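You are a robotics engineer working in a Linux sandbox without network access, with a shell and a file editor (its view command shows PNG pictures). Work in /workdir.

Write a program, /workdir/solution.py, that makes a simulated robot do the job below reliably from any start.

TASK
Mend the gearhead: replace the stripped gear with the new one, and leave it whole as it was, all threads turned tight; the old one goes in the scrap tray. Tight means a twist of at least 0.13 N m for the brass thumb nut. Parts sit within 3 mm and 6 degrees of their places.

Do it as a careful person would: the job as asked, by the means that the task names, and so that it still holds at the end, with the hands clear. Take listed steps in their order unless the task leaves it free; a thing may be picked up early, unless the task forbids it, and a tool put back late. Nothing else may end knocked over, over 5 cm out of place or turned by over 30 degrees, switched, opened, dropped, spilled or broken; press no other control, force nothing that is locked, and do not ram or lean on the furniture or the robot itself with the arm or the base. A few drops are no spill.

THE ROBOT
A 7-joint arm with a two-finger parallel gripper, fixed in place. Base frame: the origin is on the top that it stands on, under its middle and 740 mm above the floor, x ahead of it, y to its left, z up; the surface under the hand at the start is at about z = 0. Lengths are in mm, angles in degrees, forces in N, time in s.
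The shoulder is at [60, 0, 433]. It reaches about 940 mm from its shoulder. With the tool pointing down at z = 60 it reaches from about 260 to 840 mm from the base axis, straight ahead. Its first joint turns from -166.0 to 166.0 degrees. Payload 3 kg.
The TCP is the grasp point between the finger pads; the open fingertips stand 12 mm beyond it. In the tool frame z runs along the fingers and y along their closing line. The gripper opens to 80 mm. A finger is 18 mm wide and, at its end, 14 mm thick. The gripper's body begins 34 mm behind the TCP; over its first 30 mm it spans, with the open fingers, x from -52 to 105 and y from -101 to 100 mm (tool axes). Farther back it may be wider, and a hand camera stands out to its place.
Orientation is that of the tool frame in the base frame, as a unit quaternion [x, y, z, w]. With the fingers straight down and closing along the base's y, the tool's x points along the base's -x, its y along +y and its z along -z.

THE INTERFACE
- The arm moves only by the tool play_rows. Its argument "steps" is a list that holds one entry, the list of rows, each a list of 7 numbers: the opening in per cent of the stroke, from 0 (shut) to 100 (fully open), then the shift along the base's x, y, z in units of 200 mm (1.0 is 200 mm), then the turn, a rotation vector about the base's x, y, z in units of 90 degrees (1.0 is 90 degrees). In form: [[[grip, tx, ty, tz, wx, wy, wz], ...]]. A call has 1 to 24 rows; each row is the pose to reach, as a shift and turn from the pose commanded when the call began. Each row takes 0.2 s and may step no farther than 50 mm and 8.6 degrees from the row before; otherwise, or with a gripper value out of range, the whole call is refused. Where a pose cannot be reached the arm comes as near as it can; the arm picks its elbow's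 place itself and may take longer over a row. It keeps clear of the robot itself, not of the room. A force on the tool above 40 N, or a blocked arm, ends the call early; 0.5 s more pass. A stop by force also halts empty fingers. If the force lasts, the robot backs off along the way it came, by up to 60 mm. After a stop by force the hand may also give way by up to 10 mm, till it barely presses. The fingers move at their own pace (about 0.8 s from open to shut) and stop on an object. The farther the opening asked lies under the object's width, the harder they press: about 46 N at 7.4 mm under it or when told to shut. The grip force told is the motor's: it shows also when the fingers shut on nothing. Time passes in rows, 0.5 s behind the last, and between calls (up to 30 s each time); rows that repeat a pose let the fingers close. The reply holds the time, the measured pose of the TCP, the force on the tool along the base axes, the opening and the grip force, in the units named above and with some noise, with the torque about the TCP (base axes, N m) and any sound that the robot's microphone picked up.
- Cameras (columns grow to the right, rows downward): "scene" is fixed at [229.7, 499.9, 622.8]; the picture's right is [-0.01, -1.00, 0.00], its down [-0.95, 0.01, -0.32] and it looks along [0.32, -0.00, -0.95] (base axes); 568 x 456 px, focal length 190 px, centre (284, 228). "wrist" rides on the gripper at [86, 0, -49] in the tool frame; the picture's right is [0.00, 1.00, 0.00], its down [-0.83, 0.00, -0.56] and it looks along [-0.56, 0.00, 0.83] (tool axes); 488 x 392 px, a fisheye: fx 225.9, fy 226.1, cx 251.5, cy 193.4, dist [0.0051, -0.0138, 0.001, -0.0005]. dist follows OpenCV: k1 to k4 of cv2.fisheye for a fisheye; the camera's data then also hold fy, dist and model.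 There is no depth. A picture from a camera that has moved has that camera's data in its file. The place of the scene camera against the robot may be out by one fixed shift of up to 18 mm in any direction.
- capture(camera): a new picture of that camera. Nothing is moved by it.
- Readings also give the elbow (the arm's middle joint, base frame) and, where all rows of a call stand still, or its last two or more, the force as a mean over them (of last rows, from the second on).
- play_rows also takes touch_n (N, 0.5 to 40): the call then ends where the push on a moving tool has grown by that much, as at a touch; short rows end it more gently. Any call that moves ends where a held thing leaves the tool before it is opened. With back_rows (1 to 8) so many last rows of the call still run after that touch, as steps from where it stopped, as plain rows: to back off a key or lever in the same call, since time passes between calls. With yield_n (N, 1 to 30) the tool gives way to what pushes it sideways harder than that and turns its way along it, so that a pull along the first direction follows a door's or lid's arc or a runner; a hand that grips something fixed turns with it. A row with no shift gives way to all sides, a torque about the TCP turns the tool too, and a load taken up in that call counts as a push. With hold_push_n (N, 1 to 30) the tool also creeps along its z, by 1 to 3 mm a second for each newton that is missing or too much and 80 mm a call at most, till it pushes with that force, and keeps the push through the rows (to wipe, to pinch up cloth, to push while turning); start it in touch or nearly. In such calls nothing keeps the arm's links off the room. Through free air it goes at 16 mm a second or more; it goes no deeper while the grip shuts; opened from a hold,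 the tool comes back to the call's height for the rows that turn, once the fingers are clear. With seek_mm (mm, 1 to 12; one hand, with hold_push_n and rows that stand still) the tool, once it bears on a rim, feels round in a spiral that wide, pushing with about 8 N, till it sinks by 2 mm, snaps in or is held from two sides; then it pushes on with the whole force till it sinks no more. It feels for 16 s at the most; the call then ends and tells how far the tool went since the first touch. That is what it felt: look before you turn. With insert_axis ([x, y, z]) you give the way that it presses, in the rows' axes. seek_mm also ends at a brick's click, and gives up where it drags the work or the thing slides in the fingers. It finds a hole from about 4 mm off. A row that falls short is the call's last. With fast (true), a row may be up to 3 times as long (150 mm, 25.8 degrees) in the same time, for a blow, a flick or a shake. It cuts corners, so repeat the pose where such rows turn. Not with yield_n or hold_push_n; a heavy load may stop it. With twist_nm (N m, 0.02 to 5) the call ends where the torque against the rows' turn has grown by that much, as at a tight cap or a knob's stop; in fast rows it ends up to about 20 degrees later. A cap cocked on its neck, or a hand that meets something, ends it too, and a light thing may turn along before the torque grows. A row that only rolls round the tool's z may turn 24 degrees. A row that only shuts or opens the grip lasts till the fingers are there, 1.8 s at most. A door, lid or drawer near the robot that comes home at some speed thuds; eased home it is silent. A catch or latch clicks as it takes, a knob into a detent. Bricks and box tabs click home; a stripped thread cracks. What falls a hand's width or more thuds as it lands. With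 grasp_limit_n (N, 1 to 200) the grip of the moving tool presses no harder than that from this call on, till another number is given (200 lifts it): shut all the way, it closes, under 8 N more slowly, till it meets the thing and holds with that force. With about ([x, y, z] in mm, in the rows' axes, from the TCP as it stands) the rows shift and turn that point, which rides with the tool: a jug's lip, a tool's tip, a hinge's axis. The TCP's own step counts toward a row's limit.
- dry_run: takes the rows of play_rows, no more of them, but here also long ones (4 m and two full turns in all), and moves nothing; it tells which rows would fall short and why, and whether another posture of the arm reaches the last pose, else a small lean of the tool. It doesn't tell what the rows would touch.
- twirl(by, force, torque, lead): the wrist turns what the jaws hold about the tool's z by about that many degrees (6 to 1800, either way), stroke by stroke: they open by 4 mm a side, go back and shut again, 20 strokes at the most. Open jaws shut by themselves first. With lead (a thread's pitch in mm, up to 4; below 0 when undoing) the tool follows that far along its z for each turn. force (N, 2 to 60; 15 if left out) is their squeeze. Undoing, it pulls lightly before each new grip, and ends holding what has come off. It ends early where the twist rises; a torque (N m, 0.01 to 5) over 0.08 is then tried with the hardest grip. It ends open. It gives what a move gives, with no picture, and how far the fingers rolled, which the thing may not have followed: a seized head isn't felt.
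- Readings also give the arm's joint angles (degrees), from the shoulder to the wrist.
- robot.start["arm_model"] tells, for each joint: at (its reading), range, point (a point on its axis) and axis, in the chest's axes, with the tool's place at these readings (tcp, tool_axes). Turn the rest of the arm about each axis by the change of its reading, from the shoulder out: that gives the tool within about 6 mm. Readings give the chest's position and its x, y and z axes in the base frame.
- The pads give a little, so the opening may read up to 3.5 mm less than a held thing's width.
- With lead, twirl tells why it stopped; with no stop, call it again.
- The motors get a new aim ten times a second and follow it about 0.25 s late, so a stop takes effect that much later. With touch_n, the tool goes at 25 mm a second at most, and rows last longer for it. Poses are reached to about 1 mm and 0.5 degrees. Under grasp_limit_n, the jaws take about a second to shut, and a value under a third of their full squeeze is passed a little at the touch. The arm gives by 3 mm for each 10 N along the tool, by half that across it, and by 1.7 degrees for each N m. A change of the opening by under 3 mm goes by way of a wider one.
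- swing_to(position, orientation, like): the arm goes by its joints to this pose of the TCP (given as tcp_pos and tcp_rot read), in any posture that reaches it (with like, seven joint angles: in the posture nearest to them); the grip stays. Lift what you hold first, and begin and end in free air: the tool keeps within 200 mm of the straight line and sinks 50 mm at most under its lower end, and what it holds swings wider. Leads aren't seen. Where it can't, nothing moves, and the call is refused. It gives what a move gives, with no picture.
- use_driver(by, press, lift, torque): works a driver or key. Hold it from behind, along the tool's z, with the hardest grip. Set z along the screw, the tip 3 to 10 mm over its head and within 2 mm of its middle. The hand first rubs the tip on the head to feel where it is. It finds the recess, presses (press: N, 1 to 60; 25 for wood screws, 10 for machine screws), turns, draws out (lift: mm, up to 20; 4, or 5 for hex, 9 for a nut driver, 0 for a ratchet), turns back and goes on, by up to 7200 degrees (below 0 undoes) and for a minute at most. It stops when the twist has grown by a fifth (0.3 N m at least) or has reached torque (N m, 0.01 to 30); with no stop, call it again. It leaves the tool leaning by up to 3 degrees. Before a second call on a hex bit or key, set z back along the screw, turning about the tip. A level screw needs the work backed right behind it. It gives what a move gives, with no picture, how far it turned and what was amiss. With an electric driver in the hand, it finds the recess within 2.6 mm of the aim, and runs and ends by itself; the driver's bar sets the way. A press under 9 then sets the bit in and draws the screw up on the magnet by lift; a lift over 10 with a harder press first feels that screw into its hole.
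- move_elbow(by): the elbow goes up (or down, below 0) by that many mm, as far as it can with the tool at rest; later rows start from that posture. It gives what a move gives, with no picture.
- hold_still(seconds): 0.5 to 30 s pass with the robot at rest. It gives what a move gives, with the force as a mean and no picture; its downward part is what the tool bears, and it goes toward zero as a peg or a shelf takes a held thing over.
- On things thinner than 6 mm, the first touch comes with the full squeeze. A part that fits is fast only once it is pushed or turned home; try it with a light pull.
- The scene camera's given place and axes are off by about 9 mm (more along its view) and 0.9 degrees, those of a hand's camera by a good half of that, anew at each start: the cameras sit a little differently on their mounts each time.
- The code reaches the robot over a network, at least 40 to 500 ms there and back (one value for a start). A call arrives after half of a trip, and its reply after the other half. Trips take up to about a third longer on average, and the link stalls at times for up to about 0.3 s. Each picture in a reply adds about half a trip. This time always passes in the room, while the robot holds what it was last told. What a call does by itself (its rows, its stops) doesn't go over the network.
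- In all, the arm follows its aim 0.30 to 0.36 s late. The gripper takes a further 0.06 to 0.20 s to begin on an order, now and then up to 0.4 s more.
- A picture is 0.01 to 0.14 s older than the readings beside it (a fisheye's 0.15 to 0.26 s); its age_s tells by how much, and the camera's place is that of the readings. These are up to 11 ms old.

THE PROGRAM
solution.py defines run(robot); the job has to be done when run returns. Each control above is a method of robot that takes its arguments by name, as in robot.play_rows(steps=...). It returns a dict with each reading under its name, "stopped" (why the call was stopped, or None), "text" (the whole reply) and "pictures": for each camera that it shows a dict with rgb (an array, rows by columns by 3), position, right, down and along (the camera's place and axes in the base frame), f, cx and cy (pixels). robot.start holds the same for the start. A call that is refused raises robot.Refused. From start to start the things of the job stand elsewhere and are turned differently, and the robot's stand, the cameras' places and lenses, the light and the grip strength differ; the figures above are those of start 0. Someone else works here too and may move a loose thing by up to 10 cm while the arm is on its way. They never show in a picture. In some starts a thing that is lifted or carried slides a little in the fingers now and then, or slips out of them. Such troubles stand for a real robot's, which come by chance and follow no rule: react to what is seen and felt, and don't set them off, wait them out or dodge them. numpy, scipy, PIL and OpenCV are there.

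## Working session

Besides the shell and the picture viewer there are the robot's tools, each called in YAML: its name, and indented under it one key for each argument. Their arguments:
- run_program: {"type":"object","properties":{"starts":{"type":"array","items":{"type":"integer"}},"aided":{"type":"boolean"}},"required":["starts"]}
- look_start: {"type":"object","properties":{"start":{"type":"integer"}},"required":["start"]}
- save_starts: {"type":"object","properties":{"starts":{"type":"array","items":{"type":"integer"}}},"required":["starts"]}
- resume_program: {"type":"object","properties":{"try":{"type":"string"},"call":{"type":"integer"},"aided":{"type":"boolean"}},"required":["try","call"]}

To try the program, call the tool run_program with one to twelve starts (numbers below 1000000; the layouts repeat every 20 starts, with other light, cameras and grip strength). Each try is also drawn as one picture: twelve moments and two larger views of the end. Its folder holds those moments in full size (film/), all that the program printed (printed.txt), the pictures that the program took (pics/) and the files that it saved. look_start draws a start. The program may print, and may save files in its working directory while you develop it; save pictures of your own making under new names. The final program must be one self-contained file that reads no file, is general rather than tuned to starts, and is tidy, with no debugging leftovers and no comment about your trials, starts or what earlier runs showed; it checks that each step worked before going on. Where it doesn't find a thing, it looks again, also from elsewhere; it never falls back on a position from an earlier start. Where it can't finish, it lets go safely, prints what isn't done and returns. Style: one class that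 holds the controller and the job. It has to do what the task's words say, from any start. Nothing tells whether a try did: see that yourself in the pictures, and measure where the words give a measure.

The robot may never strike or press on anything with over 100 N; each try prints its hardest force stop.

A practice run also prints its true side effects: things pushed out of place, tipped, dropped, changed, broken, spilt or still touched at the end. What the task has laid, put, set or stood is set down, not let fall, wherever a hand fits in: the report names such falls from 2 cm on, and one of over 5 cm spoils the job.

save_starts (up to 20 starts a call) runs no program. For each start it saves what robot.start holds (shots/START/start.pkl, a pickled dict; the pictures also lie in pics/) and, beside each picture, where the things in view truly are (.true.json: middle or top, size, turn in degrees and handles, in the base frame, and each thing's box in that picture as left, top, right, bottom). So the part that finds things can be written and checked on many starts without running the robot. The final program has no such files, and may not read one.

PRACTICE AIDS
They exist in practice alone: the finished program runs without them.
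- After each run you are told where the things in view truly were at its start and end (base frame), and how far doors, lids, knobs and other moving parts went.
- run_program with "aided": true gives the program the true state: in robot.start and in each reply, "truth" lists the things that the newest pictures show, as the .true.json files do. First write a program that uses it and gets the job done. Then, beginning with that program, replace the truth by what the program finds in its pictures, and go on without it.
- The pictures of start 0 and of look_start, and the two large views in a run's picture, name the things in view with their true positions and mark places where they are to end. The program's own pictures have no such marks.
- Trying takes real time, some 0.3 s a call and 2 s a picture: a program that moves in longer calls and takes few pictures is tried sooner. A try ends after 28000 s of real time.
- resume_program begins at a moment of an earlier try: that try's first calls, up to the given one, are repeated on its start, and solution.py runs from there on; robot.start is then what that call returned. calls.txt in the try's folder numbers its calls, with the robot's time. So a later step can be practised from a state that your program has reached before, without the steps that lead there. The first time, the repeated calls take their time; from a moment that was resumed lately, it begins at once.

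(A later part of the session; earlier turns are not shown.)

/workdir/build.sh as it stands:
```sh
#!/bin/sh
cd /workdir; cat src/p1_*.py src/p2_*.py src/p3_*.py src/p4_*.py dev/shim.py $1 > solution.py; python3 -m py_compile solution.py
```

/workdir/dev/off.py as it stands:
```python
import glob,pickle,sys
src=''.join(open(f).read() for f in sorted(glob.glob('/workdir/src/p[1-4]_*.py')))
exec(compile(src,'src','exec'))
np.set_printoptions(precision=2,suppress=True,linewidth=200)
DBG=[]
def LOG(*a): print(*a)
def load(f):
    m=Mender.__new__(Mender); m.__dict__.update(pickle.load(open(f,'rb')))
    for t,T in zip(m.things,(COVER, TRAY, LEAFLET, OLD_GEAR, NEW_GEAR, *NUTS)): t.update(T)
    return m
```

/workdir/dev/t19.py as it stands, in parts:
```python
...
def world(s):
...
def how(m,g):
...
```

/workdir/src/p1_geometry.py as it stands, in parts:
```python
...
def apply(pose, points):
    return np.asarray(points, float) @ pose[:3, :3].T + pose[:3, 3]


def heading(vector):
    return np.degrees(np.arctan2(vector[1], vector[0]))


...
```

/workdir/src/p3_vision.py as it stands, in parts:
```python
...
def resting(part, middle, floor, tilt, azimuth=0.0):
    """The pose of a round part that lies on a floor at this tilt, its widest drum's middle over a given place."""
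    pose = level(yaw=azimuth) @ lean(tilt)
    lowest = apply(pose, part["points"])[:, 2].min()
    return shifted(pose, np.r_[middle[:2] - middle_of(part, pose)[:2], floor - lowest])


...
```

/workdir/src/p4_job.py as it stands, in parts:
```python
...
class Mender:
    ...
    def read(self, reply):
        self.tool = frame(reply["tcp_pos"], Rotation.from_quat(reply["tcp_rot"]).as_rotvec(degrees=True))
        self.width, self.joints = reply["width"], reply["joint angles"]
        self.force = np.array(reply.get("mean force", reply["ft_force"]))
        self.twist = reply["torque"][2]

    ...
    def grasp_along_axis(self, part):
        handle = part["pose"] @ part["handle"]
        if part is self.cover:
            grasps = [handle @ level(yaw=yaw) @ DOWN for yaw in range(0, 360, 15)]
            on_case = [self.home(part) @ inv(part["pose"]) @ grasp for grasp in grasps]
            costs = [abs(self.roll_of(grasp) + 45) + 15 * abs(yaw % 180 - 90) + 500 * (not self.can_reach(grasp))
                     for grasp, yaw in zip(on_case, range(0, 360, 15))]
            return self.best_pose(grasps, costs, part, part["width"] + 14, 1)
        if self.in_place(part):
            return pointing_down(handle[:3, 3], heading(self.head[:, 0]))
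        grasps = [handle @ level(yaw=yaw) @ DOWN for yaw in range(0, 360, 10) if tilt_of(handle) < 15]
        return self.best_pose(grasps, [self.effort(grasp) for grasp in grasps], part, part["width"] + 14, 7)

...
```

```bash
cd /workdir && sed -i 's/part, part\["width"\] + 14, 7)/part, part["width"] + 14, 4)/' src/p4_job.py && ./build.sh && cat > dev/t20.py <<'E'
exec(open('dev/t19.py').read().split("if __name__")[0])
m,T=world(9); 
for part,tilt in ((m.new_gear,0),(m.nuts[0],90)):
  print(part['name'])
  for y in (-110,-86,-72,72,86,100,115,130,145):
    row=[]
    for x in (0,60,90,115):
        if tilt==0 and abs(y)<84 and x<120: row.append('-'); continue
        part['pose']=resting(part,apply(m.head,(x,y,0)),0,tilt,heading(m.head[:,0])+30); row.append(how(m,part))
    print(y,row)
  part['pose']=None
E
python3 dev/t20.py
```

```text
new gear
-110 ['axis 11', 'axis 9', 'axis 14', 'axis 19']
-86 ['lean 45 w44 room 5', 'lean 45 w44 room 5', 'lean 15 w18 room 8', 'axis 9']
-72 ['-', '-', '-', '-']
72 ['-', '-', '-', '-']
86 ['NONE', 'NONE', 'lean 15 w18 room 8', 'axis 9']
100 ['NONE', 'lean 5 w18 room 4', 'axis 5', 'axis 17']
115 ['NONE', 'NONE', 'axis 4', 'axis 20']
130 ['NONE', 'lean 0 w18 room 5', 'axis 16', 'axis 20']
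145 ['NONE', 'NONE', 'axis 7', 'axis 9']
thumb nutTraceback (most recent call last):
  File "/workdir/dev/t20.py", line 9, in <module>
    part['pose']=resting(part,apply(m.head,(x,y,0)),0,tilt,heading(m.head[:,0])+30); row.append(how(m,part))
                                                                                                ~~~^^^^^^^^
  File "<string>", line 22, in how
  File "src", line 1210, in stand_up
  File "src", line 1183, in leaning_grasps
ValueError: not enough values to unpack (expected 3, got 2)
```

run_program:
  starts: [21,27,29,46,23,32]
  aided: true

```text
start 21: the program ran to its end; ended at 416 s after 158 calls; force stops 1, the hardest at 40 N; side effects: none; picture: runs/022_start21/film.png
truly, at the start (base frame, mm): steel output gear middle [270.0, 407.0, 134.0], turned -90.0 degrees; new gear middle [378.0, 393.0, 17.0], turned 160.0 degrees; gearhead cover middle [270.0, 430.0, 130.0], turned -90.0 degrees; brass thumb nut middle [297.0, 486.0, 153.0], turned -90.0 degrees; brass thumb nut middle [243.0, 374.0, 153.0], turned -90.0 degrees; scrap tray top [310.0, 680.0, 4.0], turned -90.0 degrees; gearhead case middle [270.0, 430.0, 83.0], turned -90.0 degrees; leaflet middle [527.0, 412.0, 133.0], turned -90.0 degrees; dirty worm wheel middle [170.0, 110.0, 14.0], turned -77.0 degrees
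truly, at the end (base frame, mm): steel output gear middle [269.0, 407.0, 134.0], turned -90.0 degrees; new gear middle [378.0, 393.0, 17.0], turned 160.0 degrees; gearhead cover middle [105.0, 415.0, 24.0], turned -61.0 degrees; brass thumb nut middle [181.0, 581.0, 12.0], turned -88.0 degrees; brass thumb nut middle [-15.0, 534.0, 12.0], turned -63.0 degrees; stripped gear middle [311.0, 680.0, 21.0], turned -29.0 degrees; scrap tray top [310.0, 680.0, 4.0], turned -90.0 degrees; leaflet middle [527.0, 412.0, 133.0], turned -90.0 degrees; gearhead case middle [270.0, 430.0, 83.0], turned -90.0 degrees
Trying to take off the cover: the fingers did not close on the cover.
Trying to fit the new gear: the new gear lies where the hand cannot take it.
Trying to fit the new gear: the new gear lies where the hand cannot take it.
Trying to fit the new gear: the new gear lies where the hand cannot take it.
Trying to fit the new gear: the new gear lies where the hand cannot take it.
Trying to fit the new gear: the new gear lies where the hand cannot take it.
Trying to fit the new gear: the new gear lies where the hand cannot take it.
Not done: fit the new gear; put the cover back; tighten the first thumb nut; tighten the second thumb nut
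sim 416 s, real 816 s, cpu 77

start 27: the program ran to its end; ended at 663 s after 278 calls; force stops 0; side effects: none; picture: runs/022_start27/film.png
truly, at the start (base frame, mm): new gear middle [332.0, 577.0, 17.0], turned -176.0 degrees; gearhead cover middle [220.0, 480.0, 130.0], turned -90.0 degrees; brass thumb nut middle [247.0, 536.0, 153.0], turned -90.0 degrees; brass thumb nut middle [193.0, 424.0, 153.0], turned -90.0 degrees; scrap tray top [260.0, 730.0, 4.0], turned -90.0 degrees; leaflet middle [483.0, 473.0, 133.0], turned -89.0 degrees
truly, at the end (base frame, mm): steel output gear middle [220.0, 457.0, 134.0], turned -89.0 degrees; gearhead cover middle [220.0, 480.0, 130.0], turned -91.0 degrees; brass thumb nut middle [247.0, 536.0, 153.0], turned 65.0 degrees; brass thumb nut middle [193.0, 424.0, 153.0], turned 67.0 degrees; stripped gear middle [258.0, 707.0, 21.0], turned -76.0 degrees; scrap tray top [260.0, 730.0, 4.0], turned -90.0 degrees; gearhead case middle [220.0, 480.0, 83.0], turned -90.0 degrees; leaflet middle [483.0, 473.0, 133.0], turned -89.0 degrees; dirty worm wheel middle [120.0, 160.0, 14.0], turned -77.0 degrees; mounting block middle [40.0, 620.0, 10.0], turned -77.0 degrees
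The gearhead is mended.
sim 663 s, real 1368 s, cpu 69

start 29: the program ran to its end; ended at 674 s after 255 calls; force stops 0; side effects: none; picture: runs/022_start29/film.png
truly, at the start (base frame, mm): steel output gear middle [270.0, 457.0, 134.0], turned -90.0 degrees; new gear middle [379.0, 404.0, 17.0], turned -127.0 degrees; gearhead cover middle [270.0, 480.0, 130.0], turned -90.0 degrees; brass thumb nut middle [297.0, 536.0, 153.0], turned -90.0 degrees; brass thumb nut middle [243.0, 424.0, 153.0], turned -90.0 degrees; scrap tray top [310.0, 730.0, 4.0], turned -90.0 degrees; gearhead case middle [270.0, 480.0, 83.0], turned -90.0 degrees; mounting block middle [90.0, 620.0, 10.0], turned -77.0 degrees; leaflet middle [534.0, 492.0, 133.0], turned -90.0 degrees; scrap tray middle [310.0, 730.0, 20.0], turned -90.0 degrees
truly, at the end (base frame, mm): steel output gear middle [270.0, 457.0, 134.0], turned -90.0 degrees; gearhead cover middle [270.0, 480.0, 130.0], turned -91.0 degrees; brass thumb nut middle [297.0, 536.0, 153.0], turned 95.0 degrees; brass thumb nut middle [243.0, 424.0, 153.0], turned -13.0 degrees; stripped gear middle [310.0, 706.0, 21.0], turned -77.0 degrees; scrap tray top [310.0, 730.0, 4.0], turned -90.0 degrees; gearhead case middle [270.0, 480.0, 83.0], turned -90.0 degrees; leaflet middle [534.0, 492.0, 133.0], turned -90.0 degrees; dirty worm wheel middle [170.0, 160.0, 14.0], turned -77.0 degrees; mounting block middle [90.0, 620.0, 10.0], turned -77.0 degrees
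The gearhead is mended.
sim 674 s, real 1419 s, cpu 71

start 46: the program ran to its end; ended at 490 s after 191 calls; force stops 0; side effects: none; picture: runs/022_start46/film.png
truly, at the start (base frame, mm): steel output gear middle [320.0, 457.0, 134.0], turned -90.0 degrees; new gear middle [399.0, 318.0, 18.0], turned -73.0 degrees; gearhead cover middle [320.0, 480.0, 130.0], turned -90.0 degrees; brass thumb nut middle [347.0, 536.0, 153.0], turned -90.0 degrees; brass thumb nut middle [293.0, 424.0, 153.0], turned -90.0 degrees; scrap tray top [360.0, 730.0, 4.0], turned -90.0 degrees; mounting block middle [140.0, 620.0, 10.0], turned -77.0 degrees; gearhead case middle [320.0, 480.0, 83.0], turned -90.0 degrees
truly, at the end (base frame, mm): steel output gear middle [320.0, 456.0, 134.0], turned -90.0 degrees; gearhead cover middle [320.0, 480.0, 130.0], turned -90.0 degrees; brass thumb nut middle [221.0, 309.0, 10.0], turned 68.0 degrees; brass thumb nut middle [229.0, 630.0, 12.0], turned -54.0 degrees; stripped gear middle [361.0, 709.0, 21.0], turned 15.0 degrees; scrap tray top [360.0, 730.0, 4.0], turned -90.0 degrees; dirty worm wheel middle [220.0, 160.0, 14.0], turned -77.0 degrees; gearhead case middle [320.0, 480.0, 83.0], turned -90.0 degrees; mounting block middle [140.0, 620.0, 10.0], turned -77.0 degrees; leaflet middle [576.0, 426.0, 133.0], turned -88.0 degrees
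Trying to tighten the first thumb nut: the fingers did not close on the thumb nut.
Traceback (most recent call last):
  File "solution.py", line 1564, in run
    try: (globals().get('HOOK') or Mender.run)(m)
         ~~~~~~~~~~~~~~~~~~~~~~~~~~~~~~~~~~~~~^^^
  File "solution.py", line 1459, in run
    while steps and self.attempt(*steps[0]):
                    ~~~~~~~~~~~~^^^^^^^^^^^
  File "solution.py", line 1471, in attempt
    step(part)
    ~~~~^^^^^^
  File "solution.py", line 1438, in fit_nut
    self.pick_up(nut)
    ~~~~~~~~~~~~^^^^^
  File "solution.py", line 1159, in pick_up
    self.stand_up(part)
    ~~~~~~~~~~~~~^^^^^^
  File "solution.py", line 1210, in stand_up
    choices = list(self.leaning_grasps(part)) if "drums" in part else []
              ~~~~^^^^^^^^^^^^^^^^^^^^^^^^^^^
  File "solution.py", line 1183, in leaning_grasps
    pose, (first, widest, last) = part["pose"], part["drums"]
          ^^^^^^^^^^^^^^^^^^^^^
ValueError: not enough values to unpack (expected 3, got 2)
sim 489 s, real 951 s, cpu 61

start 23: the program ran to its end; ended at 618 s after 246 calls; force stops 0; side effects: none; picture: runs/022_start23/film.png
truly, at the start (base frame, mm): steel output gear middle [493.0, 220.0, 134.0], turned 0.0 degrees; new gear middle [689.0, 122.0, 17.0], turned 161.0 degrees; gearhead cover middle [470.0, 220.0, 130.0], turned 0.0 degrees; brass thumb nut middle [414.0, 247.0, 153.0], turned 0.0 degrees; brass thumb nut middle [526.0, 193.0, 153.0], turned 0.0 degrees; scrap tray top [220.0, 260.0, 4.0], turned 0.0 degrees; scrap tray middle [220.0, 260.0, 20.0], turned 0.0 degrees; gearhead case middle [470.0, 220.0, 83.0], turned 0.0 degrees
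truly, at the end (base frame, mm): steel output gear middle [494.0, 221.0, 134.0], turned 0.0 degrees; gearhead cover middle [470.0, 221.0, 130.0], turned 0.0 degrees; brass thumb nut middle [414.0, 248.0, 153.0], turned 172.0 degrees; brass thumb nut middle [520.0, 130.0, 10.0], turned 47.0 degrees; stripped gear middle [220.0, 261.0, 21.0], turned 0.0 degrees; scrap tray top [220.0, 260.0, 4.0], turned 0.0 degrees; gearhead case middle [470.0, 220.0, 83.0], turned 0.0 degrees; scrap tray middle [220.0, 260.0, 20.0], turned 0.0 degrees; mounting block middle [330.0, 40.0, 10.0], turned 13.0 degrees; leaflet middle [535.0, 469.0, 133.0], turned 2.0 degrees
Trying to take off the second thumb nut: the thumb nut has left the fingers.
Trying to put the cover back: the cover has left the fingers.
Trying to put the cover back: the cover has left the fingers.
Traceback (most recent call last):
  File "solution.py", line 1564, in run
    try: (globals().get('HOOK') or Mender.run)(m)
         ~~~~~~~~~~~~~~~~~~~~~~~~~~~~~~~~~~~~~^^^
  File "solution.py", line 1459, in run
    while steps and self.attempt(*steps[0]):
                    ~~~~~~~~~~~~^^^^^^^^^^^
  File "solution.py", line 1471, in attempt
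    step(part)
    ~~~~^^^^^^
  File "solution.py", line 1438, in fit_nut
    self.pick_up(nut)
    ~~~~~~~~~~~~^^^^^
  File "solution.py", line 1159, in pick_up
    self.stand_up(part)
    ~~~~~~~~~~~~~^^^^^^
  File "solution.py", line 1210, in stand_up
    choices = list(self.leaning_grasps(part)) if "drums" in part else []
              ~~~~^^^^^^^^^^^^^^^^^^^^^^^^^^^
  File "solution.py", line 1183, in leaning_grasps
    pose, (first, widest, last) = part["pose"], part["drums"]
          ^^^^^^^^^^^^^^^^^^^^^
ValueError: not enough values to unpack (expected 3, got 2)
sim 617 s, real 1233 s, cpu 73

start 32: the program ran to its end; ended at 658 s after 278 calls; force stops 1, the hardest at 40 N; side effects: none; picture: runs/022_start32/film.png
truly, at the start (base frame, mm): steel output gear middle [270.0, 457.0, 134.0], turned -90.0 degrees; new gear middle [396.0, 356.0, 17.0], turned -122.0 degrees; gearhead cover middle [270.0, 480.0, 130.0], turned -90.0 degrees; brass thumb nut middle [297.0, 536.0, 153.0], turned -90.0 degrees; brass thumb nut middle [243.0, 424.0, 153.0], turned -90.0 degrees; scrap tray top [310.0, 730.0, 4.0], turned -90.0 degrees; leaflet middle [539.0, 480.0, 133.0], turned -90.0 degrees
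truly, at the end (base frame, mm): steel output gear middle [269.0, 457.0, 134.0], turned -90.0 degrees; gearhead cover middle [270.0, 481.0, 130.0], turned -91.0 degrees; brass thumb nut middle [297.0, 536.0, 153.0], turned 71.0 degrees; brass thumb nut middle [243.0, 424.0, 153.0], turned 19.0 degrees; stripped gear middle [299.0, 709.0, 21.0], turned -91.0 degrees; scrap tray top [310.0, 730.0, 4.0], turned -90.0 degrees; gearhead case middle [270.0, 480.0, 83.0], turned -90.0 degrees; leaflet middle [539.0, 480.0, 133.0], turned -90.0 degrees; dirty worm wheel middle [170.0, 160.0, 14.0], turned -77.0 degrees; mounting block middle [90.0, 620.0, 10.0], turned -77.0 degrees
Trying to fit the new gear: the new gear has slid in the fingers.
The gearhead is mended.
sim 658 s, real 1325 s, cpu 66
```

```bash
cd /workdir && wc -l src/*.py dev/shim.py && cat src/p1_geometry.py src/p2_things.py
```

```text
  131 src/p1_geometry.py
  141 src/p2_things.py
  330 src/p3_vision.py
  904 src/p4_job.py
   60 dev/shim.py
 1566 total
"""Mend a gearhead: take off the thumb nuts and the cover, swap the stripped gear, close it up again.

Lengths are in mm, angles in degrees. A pose is a 4x4 matrix. A solid is a convex body, given as rows
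(n, d) with n.p + d <= 0 inside. The gearhead's frame lies on the table under the middle of the case,
with x along its long side; a loose part's frame lies in the middle of its underside.
"""
import cv2
import numpy as np
from numpy.linalg import inv, norm
from scipy.optimize import least_squares
from scipy.spatial.transform import Rotation


# ---------------------------------------------------------------- geometry

def frame(origin=(0, 0, 0), turn=(0, 0, 0)):
    """The pose with this origin and this rotation vector."""
    pose = np.eye(4)
    pose[:3, :3] = Rotation.from_rotvec(np.array(turn, float), degrees=True).as_matrix()
    pose[:3, 3] = origin
    return pose


def level(x=0.0, y=0.0, z=0.0, yaw=0.0):
    return frame((x, y, z), (0, 0, yaw))


def lean(angle):
    return frame(turn=(0, angle, 0))


def turn_of(pose):
    return Rotation.from_matrix(pose[:3, :3]).as_rotvec(degrees=True)


def shifted(pose, by):
    pose = pose.copy()
    pose[:3, 3] += by
    return pose


def raised(pose, by):
    return shifted(pose, (0, 0, by))


def apply(pose, points):
    return np.asarray(points, float) @ pose[:3, :3].T + pose[:3, 3]


def heading(vector):
    return np.degrees(np.arctan2(vector[1], vector[0]))


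def tilt_of(pose):
    return np.degrees(np.arccos(np.clip(pose[2, 2], -1, 1)))


def wrap(angle):
    return (angle + 180) % 360 - 180


def ranked(results):
    """Results that begin with their score, the best first."""
    return sorted(results, key=lambda result: -result[0])


def steps_between(start, end, step=45.0, turn=8.0):
    """Poses on the straight way from one pose to another, no farther apart than this; the first is left out."""
    shift, rotation = end[:3, 3] - start[:3, 3], turn_of(end @ inv(start))
    count = int(max(norm(shift) / step, norm(rotation) / turn)) + 1
    return [frame(start[:3, 3] + shift * share, rotation * share) @ frame(turn=turn_of(start))
            for share in np.arange(1, count + 1) / count]


def box(x0, x1, y0, y1, z0, z1):
    return np.array([[-1, 0, 0, x0], [1, 0, 0, -x1], [0, -1, 0, y0],
                     [0, 1, 0, -y1], [0, 0, -1, z0], [0, 0, 1, -z1]], float)


def drum(radius, z0, z1, x=0.0, y=0.0):
    around = ring(1, 0, 24)
    sides = np.c_[around, -radius - around @ (x, y, 0)]
    return np.vstack([sides, [0, 0, -1, z0], [0, 0, 1, -z1]])


def placed(pose, solids):
    back = inv(pose)
    return [solid @ back for solid in solids]


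def clearance(points, solids):
    """A lower bound of the distance from any of the points to any of the solids."""
    return min((points @ solid[:, :3].T + solid[:, 3]).max(axis=-1).min() for solid in solids)


def hidden(points, eye, solids):
    """Which of the points have one of the solids between them and the eye."""
    mask = np.zeros(points.shape[:-1], bool)
    for solid in solids:
        near = points @ solid[:, :3].T + solid[:, 3]
        rate = solid[:, :3] @ eye + solid[:, 3] - near
        cross = -near / np.where(np.abs(rate) < 1e-9, 1e-9, rate)
        enter = np.where(rate <= -1e-9, cross, 0).max(axis=-1).clip(min=0)
        leave = np.where(rate > -1e-9, cross, 1).min(axis=-1).clip(max=1)
        mask |= enter < leave
    return mask


def ring(radius, z, count=16, x=0.0, y=0.0):
    angle = np.arange(count) * 2 * np.pi / count
    return np.c_[x + radius * np.cos(angle), y + radius * np.sin(angle), np.full(count, float(z))]


def lattice(xs, ys, zs):
    return np.stack(np.meshgrid(xs, ys, zs, indexing="ij"), axis=-1).reshape(-1, 3).astype(float)


def line(start, end, count):
    """Points on a line, each with its tangent."""
    start, span = np.array(start, float), np.subtract(end, start)
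    return np.c_[start + np.outer((np.arange(count) + 0.5) / count, span), np.tile(span / norm(span), (count, 1))]


def loop(corners, count):
    return np.vstack([line(corners[i - 1], corners[i], count) for i in range(len(corners))])


def rectangle(x0, x1, y0, y1, z, count):
    return loop([(x0, y0, z), (x1, y0, z), (x1, y1, z), (x0, y1, z)], count)


# ---------------------------------------------------------------- the things of the job
#
# marks:  what a thing looks like from afar: rows (cue, points on it, points beside it, low, high); the cue's
#         mean on it less that beside it counts for nothing at low and fully at high.
# edges:  its sharp edges, for measuring its pose.
# drums:  the cylinders (radius, bottom, top) of a round part.
# size:   the radius of the place that it takes up.
# home:   a part's pose on the gearhead; mouth: how far above that it meets its pin, shaft or stud.
# floors: the heights at which it is looked for, the table's first.

DOWN = np.diag([1.0, -1.0, -1.0, 1.0])
NONE = np.zeros((0, 3))
STUDS = ((-56.0, 27.0), (56.0, -27.0))
SHAFT_X, PIN_X, MOTOR_X = 23.0, -13.5, -41.0
RIM_Z, GEAR_SEAT_Z, NUT_SEAT_Z, STUD_TOP_Z, SHAFT_TOP_Z, PIN_TOP_Z = 106.0, 98.0, 141.0, 153.0, 176.0, 132.5

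COVER = {
    "name": "cover",
    "marks": [("bright", lattice(range(-38, 0, 6), range(-20, 6, 6), [35]),
               rectangle(-50, 9, -32, 17, 35, 6)[:, :3], 0.0, 0.4),
              ("brass", ring(8, 48, 8, SHAFT_X), ring(24, 35, 8, SHAFT_X), -0.05, 0.5),
              ("bright", rectangle(-80, 80, -50, 50, 35, 6)[:, :3], rectangle(-63, 63, -33, 33, 35, 6)[:, :3],
               -0.4, 0.15)],
    "edges": np.vstack([rectangle(-70, 70, -40, 40, 35, 24), rectangle(-42, 2, -24, 8, 35, 12)]),
    "bumps": [drum(17, 35.5, 48, SHAFT_X)] + [drum(11, 35.5, 59, x, y) for x, y in STUDS],
    "solids": [box(-70, 70, -40, 40, 0, 35), drum(16, 35, 48, SHAFT_X)],
    "points": np.vstack([rectangle(-70, 70, -40, 40, z, 9)[:, :3] for z in (0, 35)]
                        + [lattice(range(-70, 71, 14), range(-40, 41, 10), [0])]),
    "handle": level(SHAFT_X, 0, 49), "width": 32.0, "squeeze": 200, "size": 81,
    "home": level(z=RIM_Z), "mouth": 38.0, "floors": (0, RIM_Z, 130, 155),
}
CLOSED_GEARHEAD = {
    "marks": [(cue, on + (0, 0, RIM_Z), off + (0, 0, RIM_Z), low, high) for cue, on, off, low, high in COVER["marks"]]
    + [("brass", ring(6, 161, 8, x, y), ring(22, 161, 8, x, y), 0.0, 0.6) for x, y in STUDS]
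    + [("grey", rectangle(-95, 95, -62, 62, 141, 6)[:, :3], NONE, 0.3, 0.7)],
}
STAND = ([box(-101, 101, -61, 61, 0, 10), box(-77, 77, -46, 46, 0, RIM_Z), drum(7, 0, SHAFT_TOP_Z, SHAFT_X),
          drum(28, 0, 110, SHAFT_X), drum(3, 0, PIN_TOP_Z, PIN_X), drum(8, 0, 121, MOTOR_X)]
         + [drum(4, 0, STUD_TOP_Z, x, y) for x, y in STUDS]
         + [drum(10, 0, RIM_Z, x, y) for x in (-70, 70) for y in (-40, 40)])
GANTRY = box(-650, 650, 370, 430, 0, 570)
TRAY = {
    "name": "tray",
    "marks": [("red", rectangle(-65, 65, -55, 55, 38, 6)[:, :3], rectangle(-86, 86, -76, 76, 38, 6)[:, :3], 0.2, 1.0),
              ("red", lattice((-40, 0, 40), (-30, 0, 30), [20]), NONE, 0.2, 0.5)],
    "solids": [box(-76, 76, -66, -58, 0, 42), box(-76, 76, 58, 66, 0, 42),
               box(-76, -68, -66, 66, 0, 42), box(68, 76, -66, 66, 0, 42)],
    "size": 100, "floors": (0,),
}


def on_leaflet(xs, zs):
    """Points in the plane of the leaflet's slanting front."""
    return np.array([(x, -97 + 0.573 * z, z) for x in xs for z in zs], float)


LEAFLET = {
    "marks": [("paper", on_leaflet(range(-195, 196, 26), [9]), on_leaflet(range(-195, 196, 26), [-12]), 0.1, 0.9),
              ("paper", on_leaflet(range(-195, 196, 26), [120]), NONE, 0.1, 0.6)]
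    + [("paper", on_leaflet([side * 200], (9, 45, 80, 120)), on_leaflet([side * 226], (9, 45, 80, 120)), -0.1, 0.9)
       for side in (-1, 1)],
    "edges": loop([(-210, -96, 2), (210, -96, 2), (210, 54, 264), (-210, 54, 264)], 24),
    "bumps": [],
    "solids": [np.array([[-1, 0, 0, -211], [1, 0, 0, -211], [0, 0, 1, -266], [0, -0.868, 0.497, -85.0],
                         [0, 0.988, 0.157, -96.0]])],
}

BORE = 3.0


def round_part(name, drums, hue, **rest):
    """A part with a bore, widest in its second drum. rests: the tilts at which it can lie on the table."""
    radius, bottom, top = drums[1]
    middle = (bottom + top) / 2
    return {"name": name, "drums": drums, "hue": hue, "middle": (0, 0, middle), "size": np.hypot(radius, 9),
            "marks": [(hue, ring(0.75 * radius, middle, 12), ring(1.2 * radius + 5, middle), 0.0, 1.0)],
            "solids": [drum(*each) for each in drums],
            "points": np.vstack([ring(radius, z) for radius, *ends in drums for z in ends]),
            "handle": level(z=drums[-1][2] + 1), "width": 2 * drums[-1][0], **rest}


NEW_GEAR, OLD_GEAR = (
    round_part(name, ((9.3, 0.0, 12.0), (22.2, 12.0, 22.0), (9.0, 22.0, 34.0)), hue, rests=(0, 42, 90, 139, 180),
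               squeeze=30, home=level(PIN_X, 0, GEAR_SEAT_Z), mouth=PIN_TOP_Z - GEAR_SEAT_Z, floors=(0, GEAR_SEAT_Z))
    for name, hue in (("new gear", "cream"), ("stripped gear", "brass")))
NUTS = [round_part("thumb nut", ((7.5, 0.0, 10.0), (9.8, 10.0, 24.0)), "brass", rests=(0, 78, 90, 180), squeeze=200,
                   home=level(x, y, NUT_SEAT_Z), mouth=STUD_TOP_Z - NUT_SEAT_Z, floors=(0, NUT_SEAT_Z))
        for x, y in STUDS]


# ---------------------------------------------------------------- how the work is done

SAFE_Z, HOVER, TRAY_FLOOR = 330.0, 32.0, 4.0
LEANS = np.arange(-20, 51, 5)
PITCH, THREAD = 1.0, 6.9
STROKE, ROLL_OFF, ROLL_ON = 239.0, 70.0, -169.0
NUT_GRIP_Z, NUT_OPENING, NUT_SQUEEZE = 166.5, 27.0, 12.0
SNUG, TIGHT = 0.1, 0.24


# ---------------------------------------------------------------- the arm; the hand, in the tool's frame

PLINTH = box(-215, 149, -217, 217, 68, 102)
ARM_BASE = [PLINTH, drum(95, 0, 520, 60), box(-100, 135, -100, 100, 0, 245), box(-200, -125, -217, 217, 0, 900)]
UPPER_ARM, FOREARM, WRIST_BEND = 326.6, 392.8, -18.0
CAMERA_AT = (86.0, 0.0, -49.0)
WRIST_BACK, WRIST_OFFSET = 207.0, 88.0
WRIST_REACH = (218.0, 690.0)
WRIST_ROLL = (-185.0, 95.0)
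TWISTED = 28.0
HAND_BODY = np.vstack([
    lattice(np.linspace(-20, 20, 5), np.linspace(-102, 102, 18), [-34]),
    lattice((-32, 32), np.linspace(-102, 102, 14), (-47, -72, -100)),
    lattice([-53], (-18, 0, 18), (-38, -60, -82)),
    lattice((-20, 0, 20), (-102, 102), (-47, -72, -100)),
    lattice(np.linspace(70, 108, 4), (-20, -7, 7, 20), (-36, -58, -80)),
    lattice((40, 55), (-8, 8), (-70, -100)),
    lattice((-37, 0, 37), (-90, -65, -40), (-105, -125, -148)), lattice((-8, 8), (70, 102), [-124]),
    ring(47, -110), ring(47, -150), ring(55, -200), ring(55, -270)])


def finger_points(opening):
    return np.vstack([lattice((-9.5, 0, 9.5), np.outer((-1, 1), opening / 2 + np.array([0, thick / 2, thick])).ravel(),
                              [z]) for z, thick in ((12, 14), (0, 15), (-11, 18), (-22, 24), (-33, 29))])


def finger_solids(opening):
    return [box(-11, 11, opening / 2 - 0.5, opening / 2 + 30, -60, 13),
            box(-11, 11, -opening / 2 - 30, 0.5 - opening / 2, -60, 13)]


def pointing_down(position, yaw):
    """The tool's pose with the fingers straight down and the camera's side heading this way."""
    return level(*position, yaw) @ DOWN


def yaw_and_lean(tool):
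    """Splits the tool's orientation into a yaw and the rotation vector that then leans it."""
    axis = np.cross((0, 0, -1), tool[:3, 2])
    swing = axis / (norm(axis) + 1e-9) * np.degrees(np.arctan2(norm(axis), -tool[2, 2]))
    return heading((frame(turn=-swing) @ tool)[:, 0]), swing
```

```bash
cd /workdir && cat src/p3_vision.py
```

```text
# ---------------------------------------------------------------- pictures

def camera_pose(view, mount=None):
    """The camera's pose, corrected for the way it sits on its mount."""
    mount = view["mount"] if mount is None else mount
    return view["given"] @ frame(mount[:3], mount[3:])


def project(view, points, camera=None):
    """Where points lie in the picture."""
    camera = camera_pose(view) if camera is None else camera
    local = (points - camera[:3, 3]) @ camera[:3, :3]
    if view.get("model") == "fisheye":
        radius = np.hypot(local[..., 0], local[..., 1]) + 1e-9
        angle = np.arctan2(radius, local[..., 2])
        scale = angle * np.polyval([*view["dist"][::-1], 1], np.minimum(angle, 1.5) ** 2) / radius
    else:
        scale = 1 / np.maximum(local[..., 2], 1e-3)
    return local[..., :2] * scale[..., None] * (view["f"], view.get("fy", view["f"])) + (view["cx"], view["cy"])


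def pick(image, pixels):
    pixels = np.clip(pixels, -9, 9999).astype(np.float32)
    return cv2.remap(image, pixels.reshape(len(pixels), -1, 2), None, cv2.INTER_LINEAR).reshape(pixels.shape[:-1])


def make_view(picture, mount, tint=None, around=(0, 0, 0), reach=800):
    """A picture with its cues: brightness and colours, all taken against those of the table."""
    view = dict(picture, mount=mount, given=np.eye(4), blockers=[], fingers=[])
    left, _, right = np.linalg.svd(np.array([picture["right"], picture["down"], picture["along"]], float).T)
    view["given"][:3, :3], view["given"][:3, 3] = left @ right, picture["position"]
    rgb = np.asarray(picture["rgb"], np.float32)
    view["linear"] = (rgb / 255) ** 2.2
    lit = cv2.blur(rgb.max(axis=2), (3, 3)) > 9
    view["inside"] = cv2.erode(cv2.morphologyEx(lit.astype(np.float32), cv2.MORPH_CLOSE, np.ones((25, 25))),
                               np.ones((7, 7)), borderValue=0)
    view["open"] = view["inside"].copy()
    if view.get("model") == "fisheye":
        view["open"][int(view["cy"] + 0.27 * view["f"]):] = 0
    red, green, blue = np.log(cv2.GaussianBlur(rgb, (0, 0), 0.7) + 4).transpose(2, 0, 1)
    colours = (red + green) / 2 - blue, red - green
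    ground = project(view, grid_round(around, reach, 8))
    ground = ground[pick(view["open"], ground) > 0.9].round().astype(int)[:, ::-1].T
    samples = np.stack([image[tuple(ground)] for image in (green, *colours)], axis=1)
    if tint is None:
        grey = samples[(np.abs(samples[:, 1:]) < (0.25, 0.15)).all(axis=1) & (samples[:, 0] > np.log(60)), 1:]
        modes = grey[::len(grey) // 100 + 1] if len(grey) else np.zeros((1, 2))
        tint = max(modes, key=lambda mode: (norm(grey - mode, axis=1) < 0.02).sum())
    table = samples[norm(samples[:, 1:] - tint, axis=1) < 0.025, 0]
    bright = green - np.float32(np.median(table if len(table) > 20 else green))
    yellow, red = colours[0] - np.float32(tint[0]), colours[1] - np.float32(tint[1])
    view.update(tint=tint, bright=bright, red=red.clip(0, 1),
                brass=ramp(yellow, 0.09, 0.26) * ramp(red, 0.6, 0.4) * ramp(red, -0.08, -0.02),
                grey=ramp(np.hypot(yellow, red), 0.12, 0.06) * ramp(bright, 0.35, 0.2),
                cream=ramp(yellow + red / 2, 0.015, 0.1) * ramp(yellow, 0.3, 0.2) * ramp(red, -0.03, 0.0),
                plain=(ramp(np.hypot(yellow, red), 0.06, 0.035)
                       * ramp(cv2.morphologyEx(bright, cv2.MORPH_GRADIENT, np.ones((3, 3))), 0.11, 0.06)),
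                paper=ramp(bright, 0.0, 0.2) * ramp(yellow, 0.015, 0.045) * ramp(yellow, 0.3, 0.2))
    view["bare"] = view["plain"] * ramp(np.abs(bright), 0.5, 0.35)
    return view


def ramp(value, low, high):
    return np.clip((value - low) / (high - low), 0, 1)


def grid_round(centre, reach, step):
    offsets = np.arange(-reach, reach + step / 2, step)
    return np.stack(np.meshgrid(offsets, offsets, [0.0]), axis=-1)[:, :, 0] + centre


def below(pose):
    """The point of the table under a pose."""
    return pose[:3, 3] * (1, 1, 0)


def layer(views, cue, points):
    """The cue's mean at these points over the views that show them, and the number of those views."""
    total = count = 0
    for view in views:
        pixels = project(view, points)
        shown = (pick(view["open"], pixels) > 0.9) & ~hidden(points, camera_pose(view)[:3, 3], view["blockers"])
        total, count = total + pick(view[cue], pixels) * shown, count + shown
    return (total / np.maximum(count, 1)).astype(np.float32), count


def search(views, marks, centre, reach, step, yaws=(0,), most=1):
    """The best matches of the marks at a centre's height and round it, as (score, level pose), the best first."""
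    margin = int(max(norm(np.vstack(mark[1:3])[:, :2], axis=1).max() for mark in marks) / step) + 2
    grid = grid_round(centre, (int(reach / step) + margin) * step, step)
    size = len(grid) - 2 * margin
    layers = {}

    def mean(cue, points):
        total = np.zeros((size, size), np.float32)
        for x, y, z in points:
            if (cue, z) not in layers:
                layers[cue, z] = layer(views, cue, grid + (0, 0, z))[0]
            column, row = margin + round(x / step), margin + round(y / step)
            total += layers[cue, z][row:row + size, column:column + size]
        return total / max(len(points), 1)

    best, best_yaw = np.zeros((size, size), np.float32), np.zeros((size, size))
    for yaw in yaws:
        score, turn = 1, level(yaw=yaw)
        for cue, on, off, low, high in marks:
            contrast = (mean(cue, apply(turn, on)) - mean(cue, apply(turn, off)) - low) / (high - low)
            score = score * np.tanh(1.5 * contrast.clip(min=0))
        best_yaw[score > best] = yaw
        best = np.maximum(best, score)
    grid, matches = grid[margin:-margin, margin:-margin], []
    for _ in range(most):
        at = np.unravel_index(best.argmax(), best.shape)
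        matches.append((float(best[at]), level(*grid[at], best_yaw[at])))
        best[norm(grid - grid[at], axis=-1) < margin * step] = 0
    return matches


def visible_edges(view, thing, pose):
    """The thing's edges, in its own frame, that this view should show."""
    eye, points = camera_pose(view)[:3, 3], apply(pose, thing["edges"][:, :3])
    blocked = hidden(points, eye, view["blockers"] + view["fingers"] + placed(pose, thing["bumps"]))
    return thing["edges"][~blocked & (pick(view["inside"], project(view, points)) > 0.9)]


def nearest_edges(view, edges, pose, reach):
    """For each edge point: the picture's edge found across it within reach pixels, its normal, its distance."""
    pixels = project(view, apply(pose, edges[:, :3]))
    along = project(view, apply(pose, edges[:, :3] + 0.1 * edges[:, 3:])) - pixels
    along /= norm(along, axis=1, keepdims=True) + 1e-12
    across = along[:, ::-1] * (-1, 1)
    steps = np.arange(-reach - 1, reach + 1.01, 0.25)
    probes = pixels[:, None] + steps[:, None] * across[:, None]
    profile = sum(np.stack([pick(channel, probes + side * along[:, None]) for channel in cv2.split(view["linear"])],
                           axis=-1) for side in (-1, 0, 1)) / 3
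    slope, steps = norm(profile[:, 8:] - profile[:, :-8], axis=2), steps[4:-4]
    peaks = np.zeros(slope.shape, bool)
    peaks[:, 1:-1] = (slope[:, 1:-1] >= slope[:, 2:]) & (slope[:, 1:-1] > slope[:, :-2])
    contrast = slope / (norm(profile[:, 4:-4], axis=2) + 0.01)
    merit = peaks * (contrast > 0.1) * np.sqrt(slope) * np.exp(-0.5 * (steps / reach) ** 2)
    chosen = merit.argmax(axis=1)
    weights = (slope - 0.8 * slope[np.arange(len(slope)), chosen][:, None]).clip(min=0)
    weights *= np.abs(steps - steps[chosen][:, None]) < 1.3
    offset = (weights @ steps) / (weights.sum(axis=1) + 1e-12)
    offset[merit.max(axis=1) <= 0] = np.inf
    return pixels + offset.clip(-99, 99)[:, None] * across, across, offset


def fit(views, thing, pose, free, reaches=(4, 2, 2), calibrate=False, seen_at=None):
    """Moves a pose along the free ones of its six axes till the thing's edges lie on those of the pictures.

    Gives the share of the edges that do so, and the pose. To calibrate, the hand camera's mount is moved too;
    seen_at then holds the pose that each view by itself suggests.
    """
    mount, count = views[0]["mount"], len(free)
    weights = np.r_[np.full(count, 0.03), (0.05, 0.05, 0.05, 0.4, 0.4, 0.4) if calibrate else []]

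    def moved(values):
        step = np.zeros(6)
        step[list(free)] = values[:count]
        return pose @ frame(step[:3], step[3:]), values[count:] if calibrate else None

    def misfit(values):
        trial, trial_mount = moved(values)
        return np.concatenate([((project(view, apply(trial, points), camera_pose(view, trial_mount)) - pixels)
                                * across).sum(axis=1) for view, points, pixels, across in pairs] + [weights * values])

    for reach in (*reaches, None):
        pairs, offsets = [], [np.array([np.inf])]
        for view, seen in zip(views, seen_at or [pose] * len(views)):
            edges = visible_edges(view, thing, seen)
            if len(edges):
                pixels, across, offset = nearest_edges(view, edges, seen, reach or 2)
                found = np.isfinite(offset)
                pairs.append((view, edges[found, :3], pixels[found], across[found]))
                offsets.append(offset)
        if reach is None or not pairs:
            return float(np.exp(-0.5 * (np.concatenate(offsets) / 0.7) ** 2).mean()), pose
        start = np.r_[np.zeros(count), mount if calibrate else []]
        pose, new_mount = moved(least_squares(misfit, start + 1e-3, loss="soft_l1" if seen_at else "cauchy",
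                                              f_scale=reach / 6, max_nfev=30 if seen_at else 12, x_scale="jac").x)
        seen_at = None
        if calibrate:
            mount[:] = new_mount


def resting(part, middle, floor, tilt, azimuth=0.0):
    """The pose of a round part that lies on a floor at this tilt, its widest drum's middle over a given place."""
    pose = level(yaw=azimuth) @ lean(tilt)
    lowest = apply(pose, part["points"])[:, 2].min()
    return shifted(pose, np.r_[middle[:2] - middle_of(part, pose)[:2], floor - lowest])


def middle_of(part, pose):
    return apply(pose, part["middle"])


def patch(view, part, middle, spare):
    """The lines of sight round a place, with the part's hue and the brightness that the picture has on them."""
    camera = camera_pose(view)
    eye = camera[:3, 3]
    sight = (middle - eye) / norm(middle - eye)
    right = np.cross(camera[:3, 1], sight)
    right /= norm(right)
    offsets = np.linspace(-1, 1, 64) * (part["size"] + spare)
    points = lattice(offsets, offsets, [0])
    points = middle + points[norm(points, axis=1) <= offsets[-1]] @ np.array([right, np.cross(sight, right), sight])
    pixels = project(view, points, camera)
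    shown = ((pick(view["inside"], pixels) > 0.9) & ~hidden(points - 2 * part["size"] * sight, eye, view["blockers"])
             & ~hidden(points + 0.1 * (points - eye), eye, view["fingers"]))
    return eye, (points - eye)[shown], pick(view[part["hue"]], pixels)[shown], pick(view["bright"], pixels)[shown]


def faces(part, pose, eye, rays):
    """Which face of a round part each ray meets: 0 none, 1 the bore, then an end and a side for each drum."""
    (ex, ey, ez), (dx, dy, dz) = apply(inv(pose), eye), (rays @ pose[:3, :3] + 1e-9).T
    flat, dot = dx * dx + dy * dy, ex * dx + ey * dy
    nearest, face = np.full(len(rays), np.inf), np.zeros(len(rays), int)
    for index, (radius, bottom, top) in enumerate(part["drums"]):
        half = np.sqrt((dot * dot - flat * (ex * ex + ey * ey - radius ** 2)).clip(min=0))
        ends = (bottom - ez) / dz, (top - ez) / dz
        end, side = np.minimum(*ends), (-dot - half) / flat
        enter = np.maximum(end, side)
        hit = (enter < np.minimum(np.maximum(*ends), (half - dot) / flat)) & (enter < nearest)
        bore = np.hypot(ex + enter * dx, ey + enter * dy) < BORE
        nearest[hit], face[hit] = enter[hit], np.where(bore, 1, 2 + 2 * index + (side > end))[hit]
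    return face


def likeness(patches, part, pose):
    """How much of the patches' hue and shading a round part at this pose accounts for, from 0 to 1."""
    total = 0.0
    for eye, rays, hue, bright in patches:
        face = faces(part, pose, eye, rays)
        if 0 < np.count_nonzero(face) < len(face):
            outline = (face > 0) - np.mean(face > 0)
            total += 2 * max(outline @ hue, 0) ** 2 / (outline @ outline * (hue.var() + 0.002) * len(hue))
            shade = np.bincount(face, bright - bright.mean()) ** 2 / np.maximum(np.bincount(face), 1)
            total += shade.sum() / ((bright.var() + 0.001) * len(bright))
    return total / (3 * len(patches))


def climb(merit, values, steps, halvings):
    """Pattern search. Gives the greatest merit found and its values."""
    values, steps = np.array(values, float), np.diag(np.array(steps, float))
    best = merit(values)
    for _ in range(halvings + 1):
        for _ in range(12):
            before = best
            for step in (*steps, *-steps):
                trial = merit(values + step)
                if trial > best:
                    best, values = trial, values + step
            if best == before:
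                break
        steps = steps / 2
    return best, values


def track(views, part, pose, axes=(0, 1)):
    """Shifts a round part along these base axes to where it is seen. Gives its likeness and pose there."""
    patches, axes = [patch(view, part, middle_of(part, pose), 7) for view in views], np.eye(3)[list(axes)]
    score, shift = climb(lambda by: likeness(patches, part, shifted(pose, by @ axes)), [0] * len(axes),
                         [2] * len(axes), 4)
    return score, shifted(pose, shift @ axes)


def measure_resting(views, part, middle, floor):
    """Tries each way in which a round part can lie near this place. Gives the best one's likeness and pose."""
    def merit(values):
        x, y, tilt, azimuth = values
        return likeness(patches, part, resting(part, np.array([x, y]), floor, tilt, azimuth))

    middle = np.r_[middle[:2], floor] + part["middle"]
    patches = [patch(view, part, middle, 14) for view in views]
    _, middle[:2] = climb(lambda place: merit((*place, 0, 0)), middle[:2], (4, 4), 1)
    patches = [patch(view, part, middle, 7) for view in views]
    results = []
    for tilt in part["rests"]:
        if tilt % 180 == 0:
            score, place = climb(lambda place: merit((*place, tilt, 0)), middle[:2], (2, 2), 3)
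            results.append((score + 0.015 * (tilt == 0), (*place, tilt, 0)))
            continue
        rough = [climb(lambda place: merit((*place, tilt, azimuth)), middle[:2], (2, 2), 0) + (azimuth,)
                 for azimuth in range(0, 360, 30)]
        for _, place, azimuth in ranked(rough)[:2]:
            score, (x, y, azimuth) = climb(lambda values: merit((*values[:2], tilt, values[2])),
                                           (*place, azimuth), (1, 1, 10), 2)
            results.append((score, (x, y, tilt, azimuth)))
    score, (x, y, tilt, azimuth) = max(results)
    return score, resting(part, np.array([x, y]), floor, tilt, azimuth)


def measure_leaning(views, part, middle):
    """The likeness and pose of a round part near this place, whatever it may lean on."""
    def posed(values):
        return level(*values[:3], values[4]) @ lean(values[3]) @ frame(np.negative(part["middle"]))

    def merit(values):
        return likeness(patches, part, posed(values))

    patches = [patch(view, part, middle, 16) for view in views]
    rough = ranked(climb(merit, (*middle, tilt, azimuth), (3, 3, 5, 15, 20), 0)
                   for tilt in (30, 90, 150) for azimuth in range(0, 360, 60))
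    patches = [patch(view, part, rough[0][1][:3], 7) for view in views]
    score, values = ranked(climb(merit, values, (1.5, 1.5, 2, 8, 10), 2) for _, values in rough[:4])[0]
    return score, posed(values)


def right_way_round(views, gear, pose):
    """A gear's outline is the same either way up; its pinion is the end that shows twelve teeth."""
    evidence = 0.0
    for view in views:
        eye = apply(inv(pose), camera_pose(view)[:3, 3])
        for end in (-1, 1):
            rings = [(ring(8.6, end * z, 96), ring(1, 0, 96)) for z in (8, 11, 14)] + [(ring(8.2, end * 17, 96), (0, 0, end))]
            for points, normal in rings:
                points = points + gear["middle"]
                sight = (eye - points) / norm(eye - points, axis=1, keepdims=True)
                shown = ((sight * normal).sum(axis=1) > 0.4) & ~hidden(points + 3 * sight, eye, gear["solids"][1:2])
                bright = pick(view["bright"], project(view, apply(pose, points)))
                ripple = np.abs(bright - (np.roll(bright, 4) + np.roll(bright, -4)) / 2).clip(max=0.15)
                evidence += end * (ripple - 0.056)[shown & np.roll(shown, 4) & np.roll(shown, -4)].sum()
    return upside_down(gear, pose) if evidence > 0 else pose


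def upside_down(gear, pose):
    return pose @ frame(2 * np.array(gear["middle"]), (180, 0, 0))
```

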